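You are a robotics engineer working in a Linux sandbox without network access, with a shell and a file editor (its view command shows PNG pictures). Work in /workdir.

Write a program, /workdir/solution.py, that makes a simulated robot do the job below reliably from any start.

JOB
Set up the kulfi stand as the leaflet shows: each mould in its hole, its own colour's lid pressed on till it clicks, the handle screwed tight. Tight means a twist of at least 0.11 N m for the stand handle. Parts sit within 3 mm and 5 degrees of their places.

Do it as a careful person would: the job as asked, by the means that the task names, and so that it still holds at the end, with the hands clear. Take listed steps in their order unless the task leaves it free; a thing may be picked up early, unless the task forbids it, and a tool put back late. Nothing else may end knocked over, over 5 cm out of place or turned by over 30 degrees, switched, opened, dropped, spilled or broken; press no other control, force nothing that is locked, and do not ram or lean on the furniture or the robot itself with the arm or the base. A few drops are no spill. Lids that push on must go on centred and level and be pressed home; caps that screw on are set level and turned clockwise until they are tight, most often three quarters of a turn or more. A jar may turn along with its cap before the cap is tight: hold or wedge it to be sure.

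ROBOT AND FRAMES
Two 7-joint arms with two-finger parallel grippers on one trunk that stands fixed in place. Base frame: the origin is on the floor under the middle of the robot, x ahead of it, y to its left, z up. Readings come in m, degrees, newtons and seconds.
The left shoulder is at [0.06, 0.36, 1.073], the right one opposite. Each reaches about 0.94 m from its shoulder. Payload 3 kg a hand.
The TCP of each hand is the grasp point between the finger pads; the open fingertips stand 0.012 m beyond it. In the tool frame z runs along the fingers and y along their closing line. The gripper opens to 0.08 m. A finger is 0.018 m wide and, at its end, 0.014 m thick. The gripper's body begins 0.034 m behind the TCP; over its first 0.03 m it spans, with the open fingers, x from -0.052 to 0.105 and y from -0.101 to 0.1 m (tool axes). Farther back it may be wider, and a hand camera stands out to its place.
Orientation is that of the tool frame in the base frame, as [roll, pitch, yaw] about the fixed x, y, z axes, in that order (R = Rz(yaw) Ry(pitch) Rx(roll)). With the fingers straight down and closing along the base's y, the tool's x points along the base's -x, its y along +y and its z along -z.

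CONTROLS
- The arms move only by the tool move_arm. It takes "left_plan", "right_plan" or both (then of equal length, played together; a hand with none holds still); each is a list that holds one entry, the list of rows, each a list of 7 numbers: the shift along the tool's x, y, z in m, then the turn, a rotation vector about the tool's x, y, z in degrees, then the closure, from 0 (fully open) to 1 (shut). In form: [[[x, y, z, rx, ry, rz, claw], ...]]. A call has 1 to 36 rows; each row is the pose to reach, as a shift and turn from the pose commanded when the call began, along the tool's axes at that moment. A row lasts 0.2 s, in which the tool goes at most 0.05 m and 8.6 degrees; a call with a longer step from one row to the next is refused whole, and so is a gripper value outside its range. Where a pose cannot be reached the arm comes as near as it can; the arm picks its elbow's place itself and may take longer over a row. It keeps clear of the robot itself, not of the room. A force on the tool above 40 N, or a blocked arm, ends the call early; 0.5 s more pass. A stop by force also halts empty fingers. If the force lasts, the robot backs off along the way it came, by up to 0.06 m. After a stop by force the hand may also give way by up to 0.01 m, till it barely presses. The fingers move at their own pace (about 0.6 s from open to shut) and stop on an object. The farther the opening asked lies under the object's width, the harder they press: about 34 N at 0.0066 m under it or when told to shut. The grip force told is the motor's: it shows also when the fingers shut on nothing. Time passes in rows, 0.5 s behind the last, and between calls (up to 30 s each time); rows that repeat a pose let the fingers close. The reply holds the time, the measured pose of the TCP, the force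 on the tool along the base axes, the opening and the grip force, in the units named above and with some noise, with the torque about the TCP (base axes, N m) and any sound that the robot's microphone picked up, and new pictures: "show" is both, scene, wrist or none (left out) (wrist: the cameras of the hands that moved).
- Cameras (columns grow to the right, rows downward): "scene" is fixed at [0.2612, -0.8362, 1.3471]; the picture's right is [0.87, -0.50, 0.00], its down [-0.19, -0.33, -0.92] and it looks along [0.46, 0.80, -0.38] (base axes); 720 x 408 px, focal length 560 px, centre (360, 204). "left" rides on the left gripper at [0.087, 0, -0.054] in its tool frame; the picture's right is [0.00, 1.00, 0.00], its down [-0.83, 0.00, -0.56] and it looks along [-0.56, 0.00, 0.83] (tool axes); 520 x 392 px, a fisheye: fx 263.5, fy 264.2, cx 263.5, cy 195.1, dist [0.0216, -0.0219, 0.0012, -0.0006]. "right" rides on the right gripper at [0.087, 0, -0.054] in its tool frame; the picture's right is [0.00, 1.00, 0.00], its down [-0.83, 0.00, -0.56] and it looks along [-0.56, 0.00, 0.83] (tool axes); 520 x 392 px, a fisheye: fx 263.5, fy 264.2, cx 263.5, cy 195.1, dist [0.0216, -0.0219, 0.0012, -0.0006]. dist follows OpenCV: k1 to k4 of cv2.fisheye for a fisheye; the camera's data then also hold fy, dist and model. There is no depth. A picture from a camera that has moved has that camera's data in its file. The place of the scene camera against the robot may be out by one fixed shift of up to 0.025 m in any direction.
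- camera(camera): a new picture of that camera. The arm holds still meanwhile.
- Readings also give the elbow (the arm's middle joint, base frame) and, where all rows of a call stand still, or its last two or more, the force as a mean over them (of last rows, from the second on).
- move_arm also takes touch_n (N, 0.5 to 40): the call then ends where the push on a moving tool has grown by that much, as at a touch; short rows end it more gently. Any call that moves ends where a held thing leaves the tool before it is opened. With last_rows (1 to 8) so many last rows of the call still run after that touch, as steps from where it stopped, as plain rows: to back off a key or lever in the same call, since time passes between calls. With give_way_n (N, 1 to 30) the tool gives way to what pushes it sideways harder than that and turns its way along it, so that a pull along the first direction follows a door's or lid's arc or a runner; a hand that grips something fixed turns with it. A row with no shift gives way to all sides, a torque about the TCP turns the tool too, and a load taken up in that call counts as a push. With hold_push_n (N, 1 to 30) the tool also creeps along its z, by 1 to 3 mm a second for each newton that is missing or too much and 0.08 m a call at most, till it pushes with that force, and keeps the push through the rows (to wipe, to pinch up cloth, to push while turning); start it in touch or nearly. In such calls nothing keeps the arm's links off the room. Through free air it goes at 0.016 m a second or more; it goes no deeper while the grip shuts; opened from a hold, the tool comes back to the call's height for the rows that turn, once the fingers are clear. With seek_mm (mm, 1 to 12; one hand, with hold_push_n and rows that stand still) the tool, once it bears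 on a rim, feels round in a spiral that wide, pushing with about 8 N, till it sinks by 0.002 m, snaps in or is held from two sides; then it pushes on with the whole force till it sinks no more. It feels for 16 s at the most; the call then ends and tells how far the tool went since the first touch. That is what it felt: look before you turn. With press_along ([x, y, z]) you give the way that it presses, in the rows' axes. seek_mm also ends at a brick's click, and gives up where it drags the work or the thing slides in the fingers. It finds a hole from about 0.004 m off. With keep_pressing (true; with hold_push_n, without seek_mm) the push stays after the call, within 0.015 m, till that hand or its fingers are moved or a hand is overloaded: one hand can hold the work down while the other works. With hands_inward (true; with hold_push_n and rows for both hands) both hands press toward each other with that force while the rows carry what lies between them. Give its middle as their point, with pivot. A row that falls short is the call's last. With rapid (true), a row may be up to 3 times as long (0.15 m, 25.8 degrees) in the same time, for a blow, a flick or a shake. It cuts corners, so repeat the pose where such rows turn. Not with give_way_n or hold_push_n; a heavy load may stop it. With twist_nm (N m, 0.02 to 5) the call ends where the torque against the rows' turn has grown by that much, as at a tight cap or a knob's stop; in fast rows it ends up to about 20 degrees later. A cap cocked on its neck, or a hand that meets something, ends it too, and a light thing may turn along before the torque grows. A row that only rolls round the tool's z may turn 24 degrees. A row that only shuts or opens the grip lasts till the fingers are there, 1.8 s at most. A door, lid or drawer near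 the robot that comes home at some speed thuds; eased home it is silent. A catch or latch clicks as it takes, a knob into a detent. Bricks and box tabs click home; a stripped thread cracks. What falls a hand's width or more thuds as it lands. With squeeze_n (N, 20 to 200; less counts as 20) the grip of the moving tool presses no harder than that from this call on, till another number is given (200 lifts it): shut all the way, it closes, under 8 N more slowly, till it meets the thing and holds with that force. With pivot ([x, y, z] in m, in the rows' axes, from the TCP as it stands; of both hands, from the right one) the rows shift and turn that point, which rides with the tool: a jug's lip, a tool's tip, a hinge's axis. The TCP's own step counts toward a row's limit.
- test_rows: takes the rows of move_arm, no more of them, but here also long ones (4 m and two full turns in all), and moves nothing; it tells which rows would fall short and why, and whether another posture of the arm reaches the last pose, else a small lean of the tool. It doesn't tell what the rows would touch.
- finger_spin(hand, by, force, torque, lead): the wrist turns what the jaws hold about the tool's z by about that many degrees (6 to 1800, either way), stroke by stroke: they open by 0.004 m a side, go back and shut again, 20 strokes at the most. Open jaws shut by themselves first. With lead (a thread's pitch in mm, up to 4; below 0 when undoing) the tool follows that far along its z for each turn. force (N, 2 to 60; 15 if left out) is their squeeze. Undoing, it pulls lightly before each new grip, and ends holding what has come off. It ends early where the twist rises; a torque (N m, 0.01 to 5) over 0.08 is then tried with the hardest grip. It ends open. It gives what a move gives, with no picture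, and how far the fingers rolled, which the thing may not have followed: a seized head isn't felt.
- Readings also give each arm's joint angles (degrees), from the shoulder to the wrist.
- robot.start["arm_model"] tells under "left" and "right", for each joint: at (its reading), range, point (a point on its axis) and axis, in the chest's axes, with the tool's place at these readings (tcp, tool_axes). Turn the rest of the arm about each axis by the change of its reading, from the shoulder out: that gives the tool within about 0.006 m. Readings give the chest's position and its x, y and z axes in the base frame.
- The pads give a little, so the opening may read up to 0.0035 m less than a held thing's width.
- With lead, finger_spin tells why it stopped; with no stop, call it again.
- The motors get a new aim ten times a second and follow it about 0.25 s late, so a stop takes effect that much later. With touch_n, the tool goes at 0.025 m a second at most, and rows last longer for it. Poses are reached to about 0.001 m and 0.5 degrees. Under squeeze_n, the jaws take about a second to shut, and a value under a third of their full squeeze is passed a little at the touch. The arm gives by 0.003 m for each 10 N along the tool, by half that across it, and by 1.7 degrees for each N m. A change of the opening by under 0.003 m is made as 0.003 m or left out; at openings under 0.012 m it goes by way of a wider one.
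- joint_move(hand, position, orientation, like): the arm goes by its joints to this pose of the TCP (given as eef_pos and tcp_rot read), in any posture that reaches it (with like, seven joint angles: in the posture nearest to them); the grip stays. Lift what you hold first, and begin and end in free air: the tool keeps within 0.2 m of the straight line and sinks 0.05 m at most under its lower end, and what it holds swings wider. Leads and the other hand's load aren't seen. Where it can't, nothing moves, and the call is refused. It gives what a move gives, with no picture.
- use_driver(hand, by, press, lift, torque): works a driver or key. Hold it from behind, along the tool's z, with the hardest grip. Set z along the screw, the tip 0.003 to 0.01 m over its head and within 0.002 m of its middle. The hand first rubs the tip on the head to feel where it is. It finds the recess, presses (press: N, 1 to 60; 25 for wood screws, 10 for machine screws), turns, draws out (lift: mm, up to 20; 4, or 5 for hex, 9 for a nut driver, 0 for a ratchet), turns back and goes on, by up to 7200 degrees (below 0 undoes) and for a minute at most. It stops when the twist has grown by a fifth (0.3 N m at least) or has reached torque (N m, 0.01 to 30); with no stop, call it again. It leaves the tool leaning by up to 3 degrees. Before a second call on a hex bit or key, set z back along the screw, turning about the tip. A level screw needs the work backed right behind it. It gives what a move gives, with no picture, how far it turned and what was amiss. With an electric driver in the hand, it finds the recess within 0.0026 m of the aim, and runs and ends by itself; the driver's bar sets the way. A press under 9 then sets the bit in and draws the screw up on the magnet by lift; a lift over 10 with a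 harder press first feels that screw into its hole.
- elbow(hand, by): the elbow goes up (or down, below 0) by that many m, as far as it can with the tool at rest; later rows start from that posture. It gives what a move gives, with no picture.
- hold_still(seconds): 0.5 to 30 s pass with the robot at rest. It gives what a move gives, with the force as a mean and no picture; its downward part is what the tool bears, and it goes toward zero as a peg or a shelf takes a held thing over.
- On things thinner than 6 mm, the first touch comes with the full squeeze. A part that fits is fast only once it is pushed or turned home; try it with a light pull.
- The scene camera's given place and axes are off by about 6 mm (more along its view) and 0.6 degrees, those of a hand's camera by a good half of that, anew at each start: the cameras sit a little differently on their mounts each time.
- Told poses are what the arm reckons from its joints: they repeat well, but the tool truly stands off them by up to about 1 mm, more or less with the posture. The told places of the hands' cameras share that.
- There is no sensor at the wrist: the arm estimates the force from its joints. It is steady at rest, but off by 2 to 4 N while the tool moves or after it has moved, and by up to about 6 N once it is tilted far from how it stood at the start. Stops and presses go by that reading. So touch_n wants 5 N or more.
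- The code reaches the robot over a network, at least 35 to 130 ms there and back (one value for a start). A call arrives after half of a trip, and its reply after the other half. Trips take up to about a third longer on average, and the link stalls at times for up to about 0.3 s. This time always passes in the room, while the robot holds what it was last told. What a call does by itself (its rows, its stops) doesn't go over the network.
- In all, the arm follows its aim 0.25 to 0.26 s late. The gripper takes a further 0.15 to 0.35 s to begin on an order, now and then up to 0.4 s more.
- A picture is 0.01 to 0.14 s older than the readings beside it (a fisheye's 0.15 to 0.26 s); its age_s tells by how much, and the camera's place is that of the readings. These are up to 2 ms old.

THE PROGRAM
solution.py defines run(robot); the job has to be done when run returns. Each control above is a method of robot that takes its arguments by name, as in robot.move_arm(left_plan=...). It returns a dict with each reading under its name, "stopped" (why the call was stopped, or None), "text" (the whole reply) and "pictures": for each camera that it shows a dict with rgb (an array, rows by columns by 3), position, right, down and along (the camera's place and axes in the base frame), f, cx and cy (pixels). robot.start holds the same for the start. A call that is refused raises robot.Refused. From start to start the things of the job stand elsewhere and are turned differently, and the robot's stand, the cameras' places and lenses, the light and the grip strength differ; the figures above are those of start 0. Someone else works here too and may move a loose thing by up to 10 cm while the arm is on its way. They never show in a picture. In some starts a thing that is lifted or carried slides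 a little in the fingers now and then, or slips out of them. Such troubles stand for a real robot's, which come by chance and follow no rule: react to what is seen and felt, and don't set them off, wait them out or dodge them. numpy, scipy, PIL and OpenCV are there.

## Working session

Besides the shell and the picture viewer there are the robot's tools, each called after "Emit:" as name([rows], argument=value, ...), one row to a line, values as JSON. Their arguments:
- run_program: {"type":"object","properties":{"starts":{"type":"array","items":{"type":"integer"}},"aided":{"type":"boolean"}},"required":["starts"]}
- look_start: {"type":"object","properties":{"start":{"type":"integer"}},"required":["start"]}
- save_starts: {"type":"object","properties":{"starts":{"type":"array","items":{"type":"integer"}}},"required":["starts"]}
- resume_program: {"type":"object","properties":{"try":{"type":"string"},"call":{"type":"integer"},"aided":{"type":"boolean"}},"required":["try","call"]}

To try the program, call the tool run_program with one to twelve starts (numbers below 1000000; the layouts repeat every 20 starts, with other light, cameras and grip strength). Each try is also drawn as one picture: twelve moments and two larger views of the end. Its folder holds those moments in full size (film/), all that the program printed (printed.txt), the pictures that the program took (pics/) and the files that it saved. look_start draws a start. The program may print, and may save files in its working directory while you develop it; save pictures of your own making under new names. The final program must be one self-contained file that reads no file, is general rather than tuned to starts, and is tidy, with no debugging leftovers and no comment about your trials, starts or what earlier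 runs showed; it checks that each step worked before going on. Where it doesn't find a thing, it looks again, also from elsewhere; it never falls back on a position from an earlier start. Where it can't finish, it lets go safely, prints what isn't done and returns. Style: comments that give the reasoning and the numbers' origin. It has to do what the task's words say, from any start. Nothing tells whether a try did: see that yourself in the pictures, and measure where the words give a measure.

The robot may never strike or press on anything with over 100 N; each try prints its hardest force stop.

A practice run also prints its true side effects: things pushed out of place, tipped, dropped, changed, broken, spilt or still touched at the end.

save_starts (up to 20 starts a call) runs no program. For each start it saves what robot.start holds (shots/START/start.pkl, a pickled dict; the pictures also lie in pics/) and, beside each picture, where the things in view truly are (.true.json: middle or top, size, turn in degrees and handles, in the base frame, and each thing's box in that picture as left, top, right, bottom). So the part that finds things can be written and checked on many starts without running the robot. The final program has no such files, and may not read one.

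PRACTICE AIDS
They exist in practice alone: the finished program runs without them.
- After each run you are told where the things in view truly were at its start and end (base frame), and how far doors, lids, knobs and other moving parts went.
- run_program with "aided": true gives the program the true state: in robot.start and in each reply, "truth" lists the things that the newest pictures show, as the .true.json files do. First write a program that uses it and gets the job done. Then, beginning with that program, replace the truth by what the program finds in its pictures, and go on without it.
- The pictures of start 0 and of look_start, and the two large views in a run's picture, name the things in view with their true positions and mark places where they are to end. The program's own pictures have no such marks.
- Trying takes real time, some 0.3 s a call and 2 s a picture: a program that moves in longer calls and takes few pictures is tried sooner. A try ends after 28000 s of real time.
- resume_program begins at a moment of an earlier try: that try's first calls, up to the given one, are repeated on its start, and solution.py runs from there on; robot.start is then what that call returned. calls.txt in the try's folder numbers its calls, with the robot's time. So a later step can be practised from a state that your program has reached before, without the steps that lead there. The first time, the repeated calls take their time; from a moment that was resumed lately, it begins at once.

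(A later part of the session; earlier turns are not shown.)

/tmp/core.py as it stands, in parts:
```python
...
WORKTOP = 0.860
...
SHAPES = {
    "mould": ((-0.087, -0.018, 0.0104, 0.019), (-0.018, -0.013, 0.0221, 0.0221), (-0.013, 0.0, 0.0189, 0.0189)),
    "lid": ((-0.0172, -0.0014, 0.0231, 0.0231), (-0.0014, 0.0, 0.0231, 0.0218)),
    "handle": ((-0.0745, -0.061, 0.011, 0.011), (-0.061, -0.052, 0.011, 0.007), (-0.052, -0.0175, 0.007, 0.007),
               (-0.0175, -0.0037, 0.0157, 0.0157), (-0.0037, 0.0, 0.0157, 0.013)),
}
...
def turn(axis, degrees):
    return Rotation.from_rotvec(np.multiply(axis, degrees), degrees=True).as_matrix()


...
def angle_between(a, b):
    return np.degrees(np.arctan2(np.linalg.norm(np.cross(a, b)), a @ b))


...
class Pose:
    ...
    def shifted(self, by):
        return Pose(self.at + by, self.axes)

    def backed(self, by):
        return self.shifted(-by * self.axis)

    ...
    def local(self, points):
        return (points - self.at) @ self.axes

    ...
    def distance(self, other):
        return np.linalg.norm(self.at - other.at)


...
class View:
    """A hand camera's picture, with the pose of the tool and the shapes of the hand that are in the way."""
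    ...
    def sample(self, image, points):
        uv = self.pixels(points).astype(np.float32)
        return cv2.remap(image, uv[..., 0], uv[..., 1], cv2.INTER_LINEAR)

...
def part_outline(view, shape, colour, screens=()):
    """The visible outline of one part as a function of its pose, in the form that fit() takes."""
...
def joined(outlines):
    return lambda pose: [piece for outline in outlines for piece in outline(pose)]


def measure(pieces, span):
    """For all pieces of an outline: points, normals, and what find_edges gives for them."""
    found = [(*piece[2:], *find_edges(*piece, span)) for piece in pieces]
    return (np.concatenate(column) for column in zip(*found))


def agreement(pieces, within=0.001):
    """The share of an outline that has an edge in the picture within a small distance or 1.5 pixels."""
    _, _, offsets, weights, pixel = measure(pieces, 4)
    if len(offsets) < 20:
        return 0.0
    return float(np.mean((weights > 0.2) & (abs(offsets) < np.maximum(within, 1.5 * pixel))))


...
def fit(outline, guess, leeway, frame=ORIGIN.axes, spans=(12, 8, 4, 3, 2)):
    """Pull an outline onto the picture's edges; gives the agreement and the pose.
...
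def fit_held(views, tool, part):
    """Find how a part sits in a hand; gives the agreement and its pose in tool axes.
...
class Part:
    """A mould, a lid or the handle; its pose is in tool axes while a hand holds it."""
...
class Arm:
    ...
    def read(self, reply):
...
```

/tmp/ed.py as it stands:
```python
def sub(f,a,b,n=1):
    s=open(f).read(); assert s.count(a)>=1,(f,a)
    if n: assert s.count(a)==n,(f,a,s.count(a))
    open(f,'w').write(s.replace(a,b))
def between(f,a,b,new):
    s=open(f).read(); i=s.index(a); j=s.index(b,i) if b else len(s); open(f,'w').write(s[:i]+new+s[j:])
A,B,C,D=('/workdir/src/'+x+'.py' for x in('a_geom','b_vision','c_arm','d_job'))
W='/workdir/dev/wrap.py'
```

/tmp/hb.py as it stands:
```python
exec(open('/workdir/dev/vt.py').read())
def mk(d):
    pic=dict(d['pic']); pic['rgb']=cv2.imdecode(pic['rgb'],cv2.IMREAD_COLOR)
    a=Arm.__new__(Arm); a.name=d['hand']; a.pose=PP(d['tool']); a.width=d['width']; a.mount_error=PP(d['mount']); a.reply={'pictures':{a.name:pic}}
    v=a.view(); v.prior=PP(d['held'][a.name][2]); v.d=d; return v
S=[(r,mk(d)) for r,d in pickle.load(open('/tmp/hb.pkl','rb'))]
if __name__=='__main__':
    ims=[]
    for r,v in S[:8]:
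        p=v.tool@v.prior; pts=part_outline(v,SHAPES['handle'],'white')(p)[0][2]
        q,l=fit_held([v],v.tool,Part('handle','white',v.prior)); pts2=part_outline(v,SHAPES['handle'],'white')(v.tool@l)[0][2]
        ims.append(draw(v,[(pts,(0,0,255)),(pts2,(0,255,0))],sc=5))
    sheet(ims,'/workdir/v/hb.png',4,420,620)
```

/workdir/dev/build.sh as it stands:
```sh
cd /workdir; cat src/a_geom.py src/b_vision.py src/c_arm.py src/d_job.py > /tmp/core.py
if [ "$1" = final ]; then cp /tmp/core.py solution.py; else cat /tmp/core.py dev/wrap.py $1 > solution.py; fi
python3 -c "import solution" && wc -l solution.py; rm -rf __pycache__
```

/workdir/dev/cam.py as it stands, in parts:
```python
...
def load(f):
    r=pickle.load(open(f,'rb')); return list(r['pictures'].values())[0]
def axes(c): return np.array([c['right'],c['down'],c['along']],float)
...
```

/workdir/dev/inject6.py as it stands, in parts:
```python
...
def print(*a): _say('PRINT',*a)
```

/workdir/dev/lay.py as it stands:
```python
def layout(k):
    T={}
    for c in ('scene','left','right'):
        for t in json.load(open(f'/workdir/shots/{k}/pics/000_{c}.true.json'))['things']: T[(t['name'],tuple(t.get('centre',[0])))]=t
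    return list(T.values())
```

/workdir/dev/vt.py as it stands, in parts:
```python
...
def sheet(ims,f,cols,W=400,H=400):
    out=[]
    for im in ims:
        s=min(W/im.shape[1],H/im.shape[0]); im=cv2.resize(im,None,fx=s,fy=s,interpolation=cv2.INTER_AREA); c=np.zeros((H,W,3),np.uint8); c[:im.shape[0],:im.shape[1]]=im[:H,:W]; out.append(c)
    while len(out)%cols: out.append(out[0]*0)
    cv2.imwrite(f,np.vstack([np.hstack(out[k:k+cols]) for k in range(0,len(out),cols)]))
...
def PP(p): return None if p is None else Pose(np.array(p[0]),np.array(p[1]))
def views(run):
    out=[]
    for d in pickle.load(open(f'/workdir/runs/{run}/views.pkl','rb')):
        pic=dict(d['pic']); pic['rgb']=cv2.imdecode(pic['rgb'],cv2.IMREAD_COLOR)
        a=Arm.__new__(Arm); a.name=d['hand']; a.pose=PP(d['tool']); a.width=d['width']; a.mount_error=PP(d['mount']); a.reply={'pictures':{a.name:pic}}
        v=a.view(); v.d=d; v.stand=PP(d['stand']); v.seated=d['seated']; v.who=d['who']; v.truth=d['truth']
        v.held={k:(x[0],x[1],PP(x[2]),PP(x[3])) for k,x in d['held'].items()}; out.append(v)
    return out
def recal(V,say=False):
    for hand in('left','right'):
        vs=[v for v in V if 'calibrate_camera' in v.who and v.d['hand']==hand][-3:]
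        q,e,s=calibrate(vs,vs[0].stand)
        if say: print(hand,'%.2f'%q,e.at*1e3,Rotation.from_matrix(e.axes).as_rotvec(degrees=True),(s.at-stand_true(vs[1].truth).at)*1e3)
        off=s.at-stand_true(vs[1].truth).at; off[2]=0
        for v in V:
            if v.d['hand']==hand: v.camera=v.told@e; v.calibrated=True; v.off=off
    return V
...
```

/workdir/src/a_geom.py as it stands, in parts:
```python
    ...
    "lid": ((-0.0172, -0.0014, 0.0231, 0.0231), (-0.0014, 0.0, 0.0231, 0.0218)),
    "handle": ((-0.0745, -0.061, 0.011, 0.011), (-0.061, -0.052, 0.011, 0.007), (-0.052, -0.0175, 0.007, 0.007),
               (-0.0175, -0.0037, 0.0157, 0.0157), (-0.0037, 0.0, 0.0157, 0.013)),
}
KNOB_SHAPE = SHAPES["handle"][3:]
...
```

View /workdir/v/hb.png

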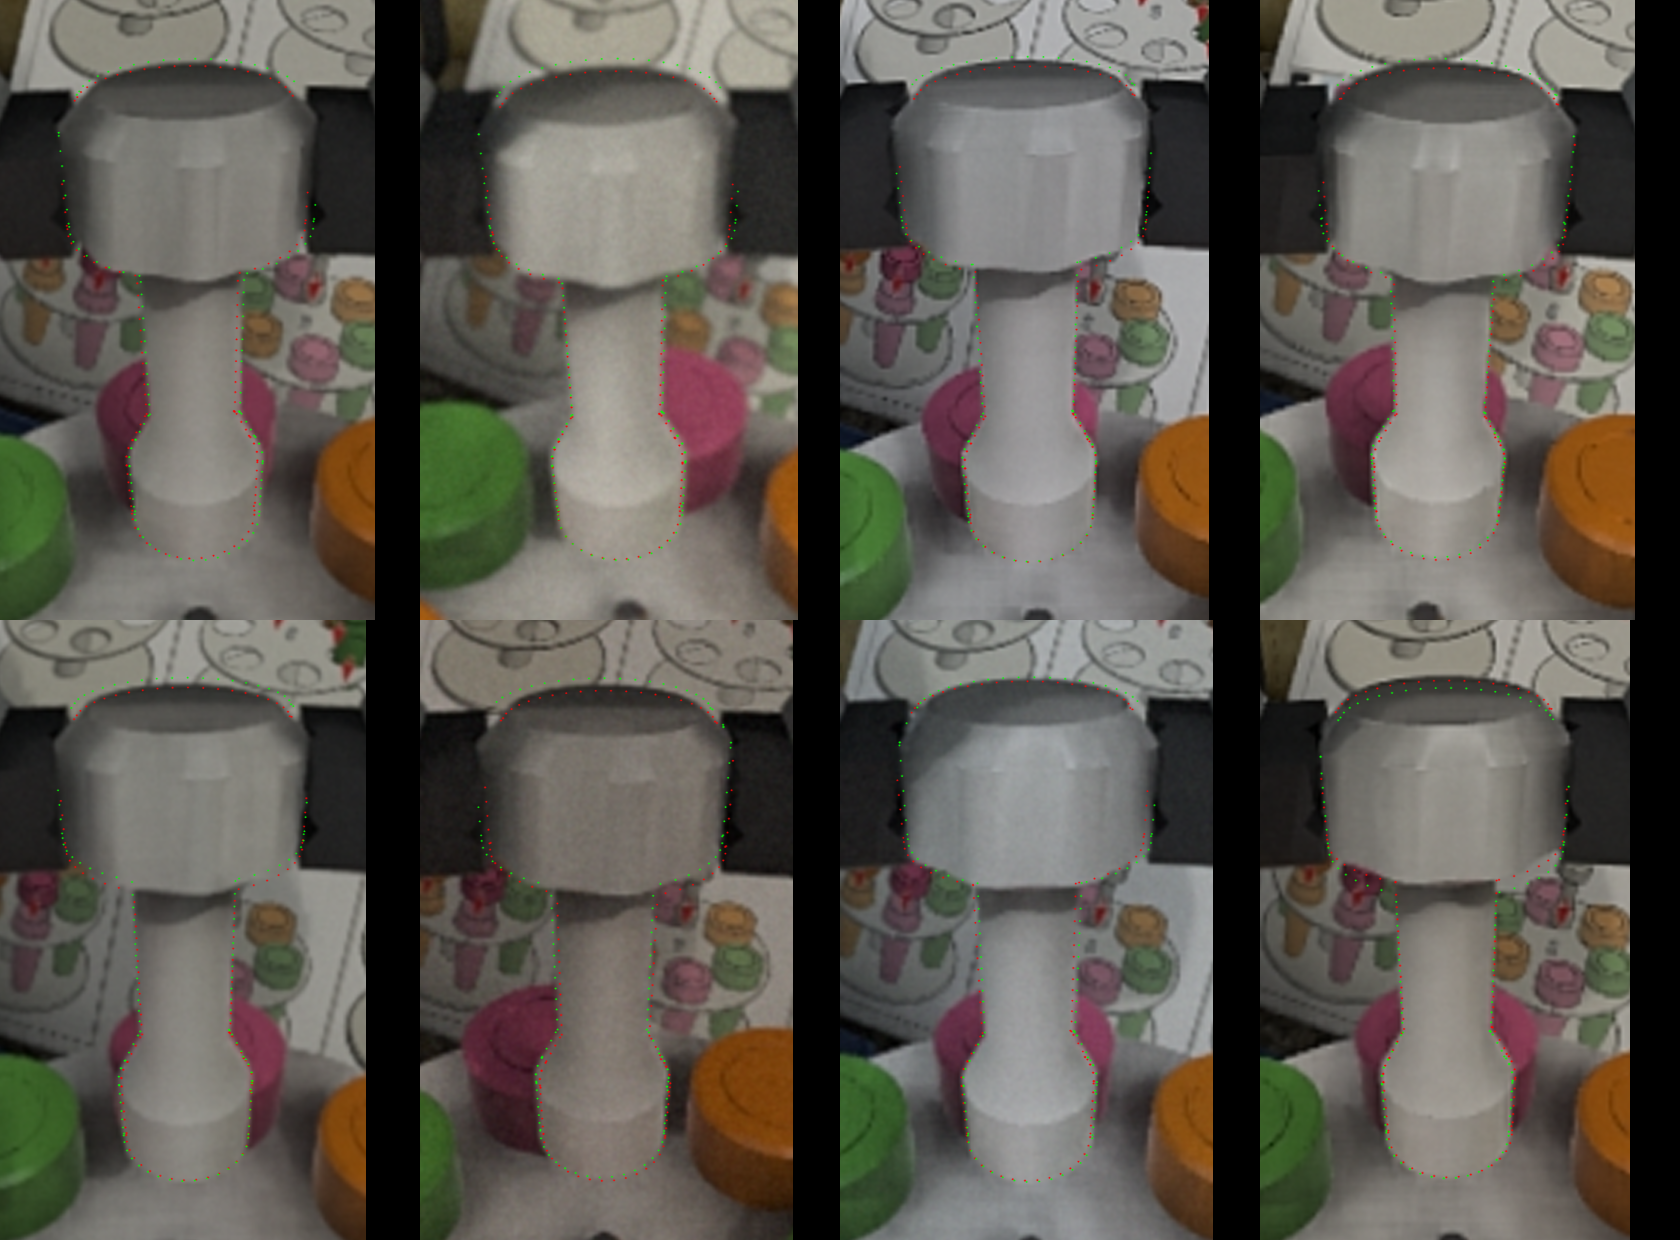

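```bash
cd /workdir && cat > /tmp/hb2.py <<'E'
__name__='x'; exec(open('/tmp/hb.py').read())
R=[]
for r,v in S:
    p=v.tool@v.prior
    pts,n,off,w,pix=measure(part_outline(v,SHAPES['handle'],'white')(p),4)
    loc=p.local(pts); nz=n@p.axis; ny=n@v.tool.axes[:,1]
    ok=w>0.3
    def sec(lo,hi,side=True):
        m=ok&(loc[:,2]>lo)&(loc[:,2]<hi)
        if side:
            a,b=m&(ny>0.6),m&(ny<-0.6)
            return (np.median(off[a])+np.median(off[b]))/2 if a.sum()>1 and b.sum()>1 else np.nan
        m&=abs(ny)<0.6
        return np.median(off[m]) if m.sum()>1 else np.nan
    R.append([sec(-.017,-.004),sec(-.05,-.024),sec(-.06,-.053),sec(-.074,-.061),sec(-.076,-.074,False),sec(-.018,-.017,False),sec(-.001,.001,False)])
R=np.array(R)*1e3; print('knob stem cone foot bottom knoblow top'); print(np.nanmedian(R,0),np.nanstd(R,0),np.isfinite(R).sum(0))
def test(shape):
    SHAPES['handle']=shape; C=[]
    for r,v in S:
        q,l=fit_held([v],v.tool,Part('handle','white',v.prior))
        foot=l.backed(0.0745).at-v.prior.backed(0.0745).at
        C.append([q,*(l.at-v.prior.at)*1e3,*(foot@v.prior.axes)*1e3, np.linalg.norm(np.cross(foot,v.prior.axis))*1e3])
    C=np.array(C); print(np.median(C,0),1.48*np.median(abs(C-np.median(C,0)),0),'minq %.2f'%C[:,0].min())
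base=SHAPES['handle']; test(base)
for st,ft,kn in((.0072,.0112,.0157),(.0072,.0112,.016),(.0071,.0111,.016),(.0073,.0113,.016)):
    print(st,ft,kn); test(((-0.0745,-0.061,ft,ft),(-0.061,-0.052,ft,st),(-0.052,-0.0175,st,st),(-0.0175,-0.0037,kn,kn),(-0.0037,0,kn,0.013)))
E
time python3 /tmp/hb2.py 2>&1 | grep -v -i warn
```

```text
knob stem cone foot bottom knoblow top
[-0.15  0.13  0.25  0.13  0.01 -0.24 -1.11] [0.26 0.07 0.3  0.12 0.29 0.38 0.85] [47 48 48 48 29 48 46]
[ 0.77  1.26 -0.03 -1.9   0.06  1.2   1.64  1.26] [0.06 0.69 0.49 0.77 0.37 0.75 0.71 0.67] minq 0.61
0.0072 0.0112 0.0157
[ 0.77 -0.21  0.07  0.29  0.01 -0.49 -0.16  0.82] [0.05 1.38 0.67 1.86 0.39 1.12 1.41 0.57] minq 0.65
0.0072 0.0112 0.016
[ 0.76 -1.02  0.17  0.42 -0.   -0.57 -0.2   0.88] [0.05 1.   0.55 1.17 0.38 1.02 1.02 0.5 ] minq 0.57
0.0071 0.0111 0.016
[ 0.76 -0.17  0.14 -0.65  0.03  0.24  0.6   0.85] [0.05 1.29 0.62 1.11 0.4  0.94 0.89 0.69] minq 0.59
0.0073 0.0113 0.016
[ 0.77 -1.81  0.16  1.58  0.01 -1.27 -1.27  1.39] [0.04 1.58 0.65 1.54 0.36 1.12 1.34 0.97] minq 0.64
real	2m25.775s
user	2m22.285s
sys	0m0.169s
```

```bash
cd /workdir && cat > /tmp/hb3.py <<'E'
__name__='x'; exec(open('/tmp/hb.py').read())
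from multiprocessing import Pool
def test(a):
    st,ft,kn=a
    SHAPES['handle']=((-0.0745,-0.061,ft,ft),(-0.061,-0.052,ft,st),(-0.052,-0.0175,st,st),(-0.0175,-0.0037,kn,kn),(-0.0037,0,kn,0.013)); C=[]
    for r,v in S:
        q,l=fit_held([v],v.tool,Part('handle','white',v.prior))
        slid=l.distance(v.prior)>0.002 or angle_between(l.axis,v.prior.axis)>4
        use=v.prior if q<0.65 else l if slid else v.prior.shifted((l.at-v.prior.at)/2)
        f=lambda l:l.backed(0.0745).at-v.prior.backed(0.0745).at
        C.append([q,np.linalg.norm(np.cross(f(l),v.prior.axis))*1e3,np.linalg.norm(np.cross(f(use),v.prior.axis))*1e3,abs(f(use)@v.prior.axis)*1e3,slid])
    C=np.array(C); return '%s q %s\n  foot fit %s used %s height %s slid %d'%(a,np.percentile(C[:,0],[0,10,50]),*(np.percentile(C[:,k],[50,75,90,100]) for k in(1,2,3)),C[:,4].sum())
import os
with Pool(min(6,os.cpu_count())) as P:
    for s in P.map(test,[(.007,.011,.0157),(.0071,.0111,.0157),(.0071,.0112,.0157),(.0072,.0111,.0157),(.0072,.0112,.0157),(.0071,.0111,.0155)]): print(s)
E
OMP_NUM_THREADS=1 OPENBLAS_NUM_THREADS=1 python3 /tmp/hb3.py 2>&1 | grep -v -i warn
```

```text
Traceback (most recent call last):
  File "/tmp/hb3.py", line 15, in <module>
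    for s in P.map(test,[(.007,.011,.0157),(.0071,.0111,.0157),(.0071,.0112,.0157),(.0072,.0111,.0157),(.0072,.0112,.0157),(.0071,.0111,.0155)]): print(s)
             ~~~~~^^^^^^^^^^^^^^^^^^^^^^^^^^^^^^^^^^^^^^^^^^^^^^^^^^^^^^^^^^^^^^^^^^^^^^^^^^^^^^^^^^^^^^^^^^^^^^^^^^^^^^^^^^^^^^^^^^^^^^^^^^^^^^
_pickle.PicklingError: Can't pickle <function test at 0x7fdd6a4937e0>: import of module 'x' failed
```

```bash
cd /workdir && sed -i "s/^from multiprocessing import Pool/__name__='__main__'; from multiprocessing import Pool/" /tmp/hb3.py && OMP_NUM_THREADS=1 OPENBLAS_NUM_THREADS=1 python3 /tmp/hb3.py 2>&1 | grep -v -i warn
```

```text
(0.007, 0.011, 0.0157) q [0.61 0.7  0.77]
  foot fit [1.26 1.84 2.15 2.95] used [1.15 1.74 2.1  2.61] height [ 1.72  2.13  2.49 12.37] slid 36
(0.0071, 0.0111, 0.0157) q [0.58 0.71 0.76]
  foot fit [0.95 1.44 1.85 3.25] used [0.63 1.15 1.8  3.25] height [ 0.54  1.79  2.24 13.27] slid 19
(0.0071, 0.0112, 0.0157) q [0.65 0.73 0.76]
  foot fit [0.74 1.6  2.49 4.8 ] used [0.56 0.99 2.49 4.8 ] height [ 0.45  1.5   2.6  13.51] slid 16
(0.0072, 0.0111, 0.0157) q [0.65 0.71 0.76]
  foot fit [0.86 1.47 1.97 3.13] used [0.57 1.42 1.97 3.13] height [ 0.53  1.93  2.5  13.46] slid 20
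(0.0072, 0.0112, 0.0157) q [0.65 0.73 0.77]
  foot fit [0.82 1.56 2.6  3.86] used [0.62 1.18 2.6  3.86] height [ 0.47  2.06  2.94 13.71] slid 18
(0.0071, 0.0111, 0.0155) q [0.65 0.72 0.78]
  foot fit [1.09 1.68 2.34 2.82] used [0.83 1.68 2.34 2.82] height [ 0.74  1.89  2.37 12.88] slid 27
```

```bash
cd /workdir && python3 - <<'E'
exec(open('/tmp/ed.py').read())
sub(A,'''    "handle": ((-0.0745, -0.061, 0.011, 0.011), (-0.061, -0.052, 0.011, 0.007), (-0.052, -0.0175, 0.007, 0.007),
               (-0.0175, -0.0037, 0.0157, 0.0157), (-0.0037, 0.0, 0.0157, 0.013)),
''','''    "handle": ((-0.0745, -0.061, 0.0111, 0.0111), (-0.061, -0.052, 0.0111, 0.0071), (-0.052, -0.0175, 0.0071, 0.0071),
               (-0.0175, -0.0037, 0.0157, 0.0157), (-0.0037, 0.0, 0.0157, 0.013)),
''')
E
awk 'length>120' src/*.py
cat > /tmp/hb4.py <<'E'
exec(open('/workdir/dev/vt.py').read())
from multiprocessing import Pool
def one(run):
    V=views(run); out=[]
    for i,v in enumerate(V):
        h=[(k,x) for k,x in v.held.items() if x[0]=='handle']
        if not h: continue
        name,(kind,col,prior,tool)=h[0]
        if 'line_up' in v.who: vs=[v]
        elif 'hand_over' in v.who and v.d['hand']==name: vs=[V[i-1],v]
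        else: continue
        part=Part('handle','white',prior); ol=joined([part_outline(w,part.shape,'white') for w in vs])
        a0=agreement(ol(tool@prior)); q1,p1=fit(lambda p:ol(p@prior),tool,(0.004,0.001,0.004,1,6,1),tool.axes)
        q,l=fit_held(vs,tool,part); e=''
        T=[t for t in v.truth or [] if t['name']=='stand handle']
        if T: e='err prior %.1f fit %.1f'%tuple(np.linalg.norm((tool@x).backed(.0375).at-T[0]['centre'])*1e3 for x in(prior,l))
        out.append('%s #%d n%d prior %.2f near %.2f final %.2f  d %.1f ang %.1f %s'%(run,v.d['call'],len(vs),a0,q1,q,l.distance(prior)*1e3,angle_between(l.axis,prior.axis),e))
    return out
runs='025_start843 025_start846 025_start849 025_start851 025_start853 025_start855 025_start858 026_start840 013_start216 015_start213 015_start200 013_start200 017_start566 017_start756 021_start806 020_start806 014_start300 014_start303 017_start629'.split()
with Pool(6) as P:
    for o in P.map(one,runs): print('\n'.join(o))
E
OMP_NUM_THREADS=1 OPENBLAS_NUM_THREADS=1 python3 /tmp/hb4.py
```

```text
025_start843 #36 n1 prior 0.42 near 0.40 final 0.55  d 10.9 ang 30.6 err prior 2.5 fit 28.8
025_start846 #36 n1 prior 0.39 near 0.41 final 0.55  d 5.8 ang 34.3 err prior 1.3 fit 16.0
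025_start849 #38 n2 prior 0.23 near 0.50 final 0.51  d 4.8 ang 4.2 err prior 3.3 fit 1.3
025_start849 #44 n1 prior 0.32 near 0.48 final 0.55  d 10.0 ang 33.0 err prior 3.2 fit 13.9
025_start851 #36 n1 prior 0.47 near 0.49 final 0.62  d 6.3 ang 23.6 err prior 1.7 fit 13.3
025_start851 #37 n1 prior 0.31 near 0.46 final 0.55  d 3.1 ang 34.9 err prior 12.5 fit 29.1
025_start853 #34 n1 prior 0.47 near 0.49 final 0.54  d 5.8 ang 2.7 err prior 1.5 fit 5.2
025_start855 #50 n2 prior 0.27 near 0.35 final 0.61  d 6.6 ang 5.7 err prior 3.0 fit 1.4
025_start855 #56 n1 prior 0.40 near 0.47 final 0.45  d 1.8 ang 1.2 err prior 1.8 fit 3.0
025_start858 #36 n1 prior 0.43 near 0.44 final 0.60  d 4.4 ang 13.1 err prior 1.2 fit 8.0
025_start858 #37 n1 prior 0.40 near 0.44 final 0.44  d 5.5 ang 15.3 err prior 7.9 fit 15.2
026_start840 #38 n2 prior 0.41 near 0.50 final 0.50  d 1.9 ang 1.1 err prior 3.3 fit 1.7
026_start840 #44 n1 prior 0.40 near 0.42 final 0.53  d 9.7 ang 32.0 err prior 2.8 fit 13.8
026_start840 #48 n1 prior 0.37 near 0.41 final 0.55  d 9.4 ang 31.4 err prior 3.0 fit 13.5
013_start216 #249 n2 prior 0.39 near 0.44 final 0.45  d 1.1 ang 0.6 err prior 1.5 fit 0.8
013_start216 #255 n1 prior 0.62 near 0.80 final 0.80  d 3.4 ang 0.4 err prior 2.0 fit 1.5
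015_start213 #303 n2 prior 0.39 near 0.45 final 0.45  d 2.2 ang 1.1 err prior 3.1 fit 1.5
015_start213 #309 n1 prior 0.33 near 0.67 final 0.73  d 2.0 ang 15.4 err prior 8.9 fit 0.9
015_start213 #310 n1 prior 0.61 near 0.61 final 0.61  d 1.1 ang 1.1 err prior 2.1 fit 2.9
015_start213 #314 n1 prior 0.65 near 0.58 final 0.58  d 1.1 ang 0.8 err prior 2.6 fit 2.6
015_start213 #318 n1 prior 0.54 near 0.54 final 0.54  d 1.3 ang 1.4 err prior 2.3 fit 2.9
015_start200 #275 n2 prior 0.29 near 0.45 final 0.44  d 4.8 ang 3.8 err prior 2.8 fit 1.9
015_start200 #281 n1 prior 0.42 near 0.67 final 0.65  d 1.2 ang 4.1 err prior 2.9 fit 3.2
013_start200 #253 n1 prior 0.38 near 0.47 final 0.87  d 11.7 ang 0.4 err prior 11.2 fit 0.7
017_start566 #229 n1 prior 0.43 near 0.43 final 0.83  d 13.3 ang 1.0 
017_start756 #213 n1 prior 0.53 near 0.58 final 0.58  d 2.2 ang 2.6 
017_start756 #217 n1 prior 0.60 near 0.62 final 0.67  d 11.4 ang 11.8 
017_start756 #218 n1 prior 0.68 near 0.69 final 0.69  d 0.5 ang 0.2 
021_start806 #573 n1 prior 0.41 near 0.55 final 0.61  d 12.6 ang 16.2 err prior 7.0 fit 3.8
020_start806 #273 n1 prior 0.58 near 0.67 final 0.66  d 3.5 ang 2.3 err prior 3.7 fit 1.1
020_start806 #277 n1 prior 0.72 near 0.74 final 0.73  d 0.7 ang 0.0 err prior 3.6 fit 2.9
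020_start806 #281 n1 prior 0.78 near 0.74 final 0.74  d 0.8 ang 1.0 err prior 3.9 fit 2.8
014_start300 #241 n1 prior 0.72 near 0.82 final 0.87  d 5.0 ang 2.2 
014_start303 #215 n1 prior 0.74 near 0.74 final 0.80  d 3.1 ang 3.3 
017_start629 #220 n1 prior 0.73 near 0.73 final 0.85  d 3.7 ang 1.6 
```

```bash
cd /workdir && cat > /tmp/lf.py <<'E'
exec(open('/workdir/dev/vt.py').read())
ims=[]
for s in range(300,320):
    run=glob.glob(f'/workdir/runs/01[46]_start{s}')[0].split('/')[-1]
    D=pickle.load(open(f'/workdir/runs/{run}/views.pkl','rb'))
    d=[d for d in D if 'survey' in d['who'] and d['hand']=='right'][0]
    pic=dict(d['pic']); pic['rgb']=cv2.imdecode(pic['rgb'],cv2.IMREAD_COLOR)
    d2=[d for d in D if 'calibrate' in d['who'] and d['hand']=='right'][0]
    d2=[d for d in D if 'calibrate' in d['who'] and d['hand']=='right'][1]
    pic=dict(d2['pic']); pic['rgb']=cv2.imdecode(pic['rgb'],cv2.IMREAD_COLOR)
    v=View(pic,PP(d2['tool']),[],PP(d['mount'])); st=PP(d['stand'])
    up=turn(Y,25)@Z; o=np.r_[st.at[0]+0.165,st.at[1],WORKTOP]
    g=o+np.linspace(0.17,0,170)[:,None,None]*up+np.linspace(0.06,-0.27,330)[None,:,None]*Y
    im=v.sample(pic['rgb'],g)[:,:,::-1].astype(np.float32); im=np.clip(im*230/np.percentile(im,98),0,255).astype(np.uint8).copy()
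    cv2.putText(im,str(s),(3,15),0,.5,(0,0,255),2); ims.append(im)
sheet(ims,'/workdir/v/lf.png',4,400,206)
E
python3 /tmp/lf.py
```

```text
(no output)
```

View /workdir/v/lf.png

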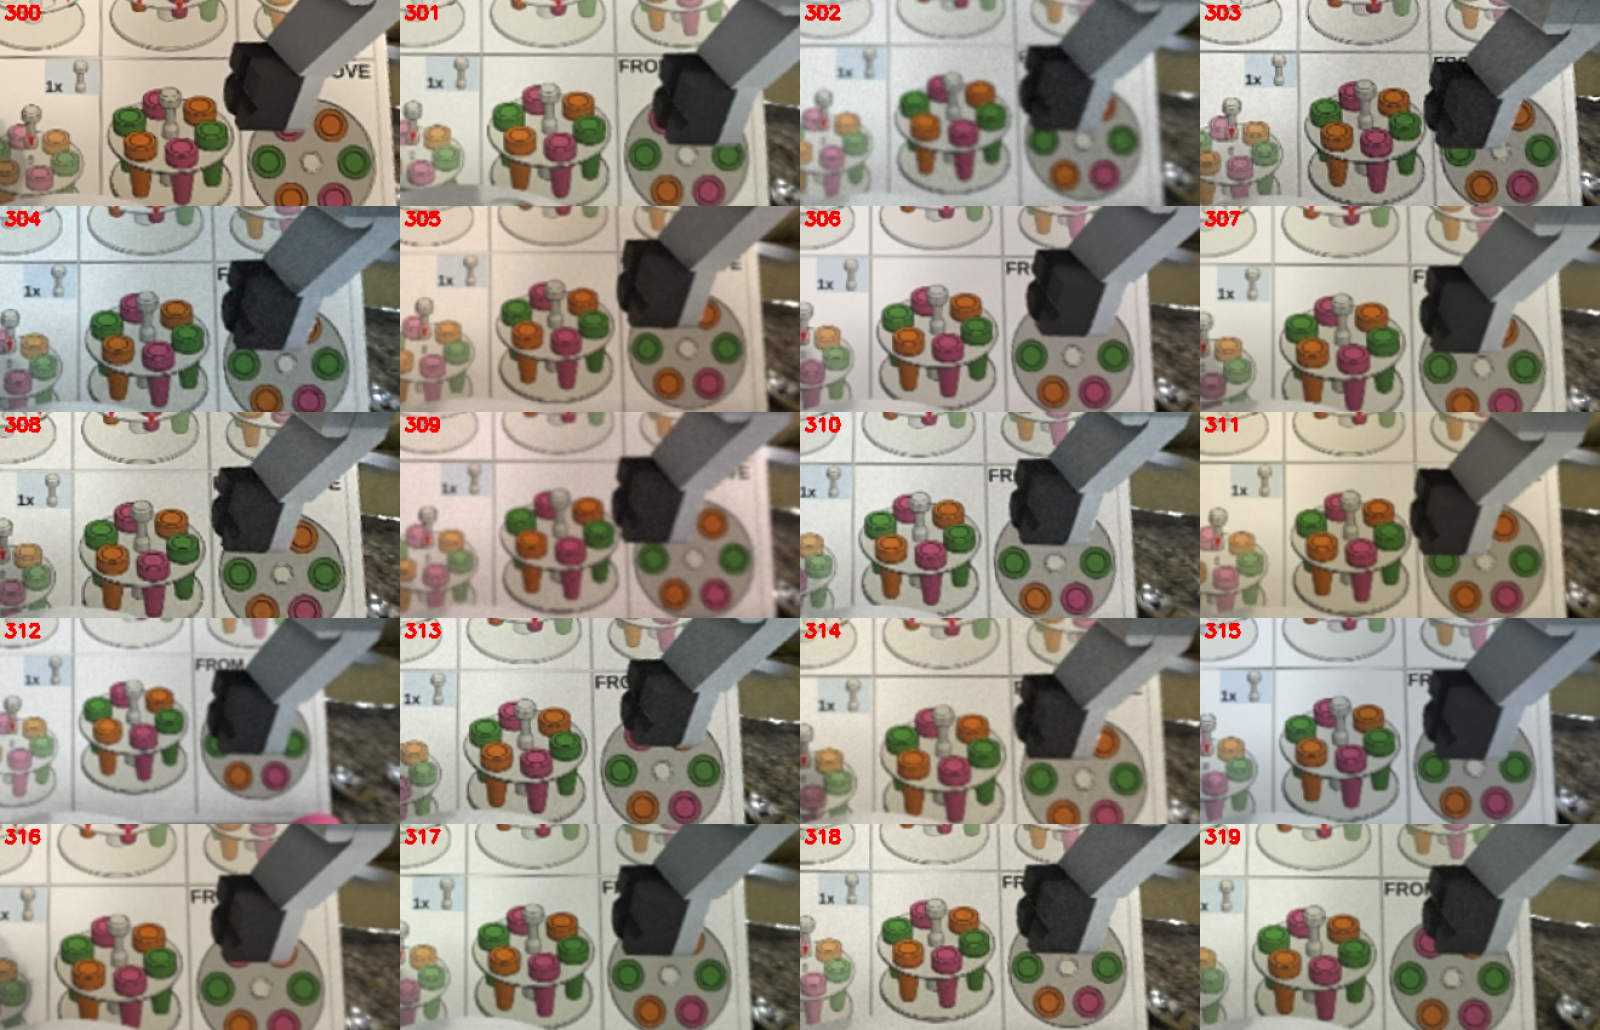

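```bash
cd /workdir && sh dev/build.sh final && cp -r src /tmp/src_v7 && awk 'length>120' solution.py; grep -nE "truth|pickle|open\(|_LOG|INJECT|start [0-9]|trial|debug" solution.py; python3 -m pyflakes solution.py 2>&1 | head; md5sum solution.py; ls runs | grep -E "start(1252|1273|1294|1315|1336|1357|1378|1399|1420|1441|1462|1483)$"
```

```text
1430 solution.py
python3.13: No module named pyflakes
c0dbee1910a3615e12567c831fe4ca89  solution.py
```

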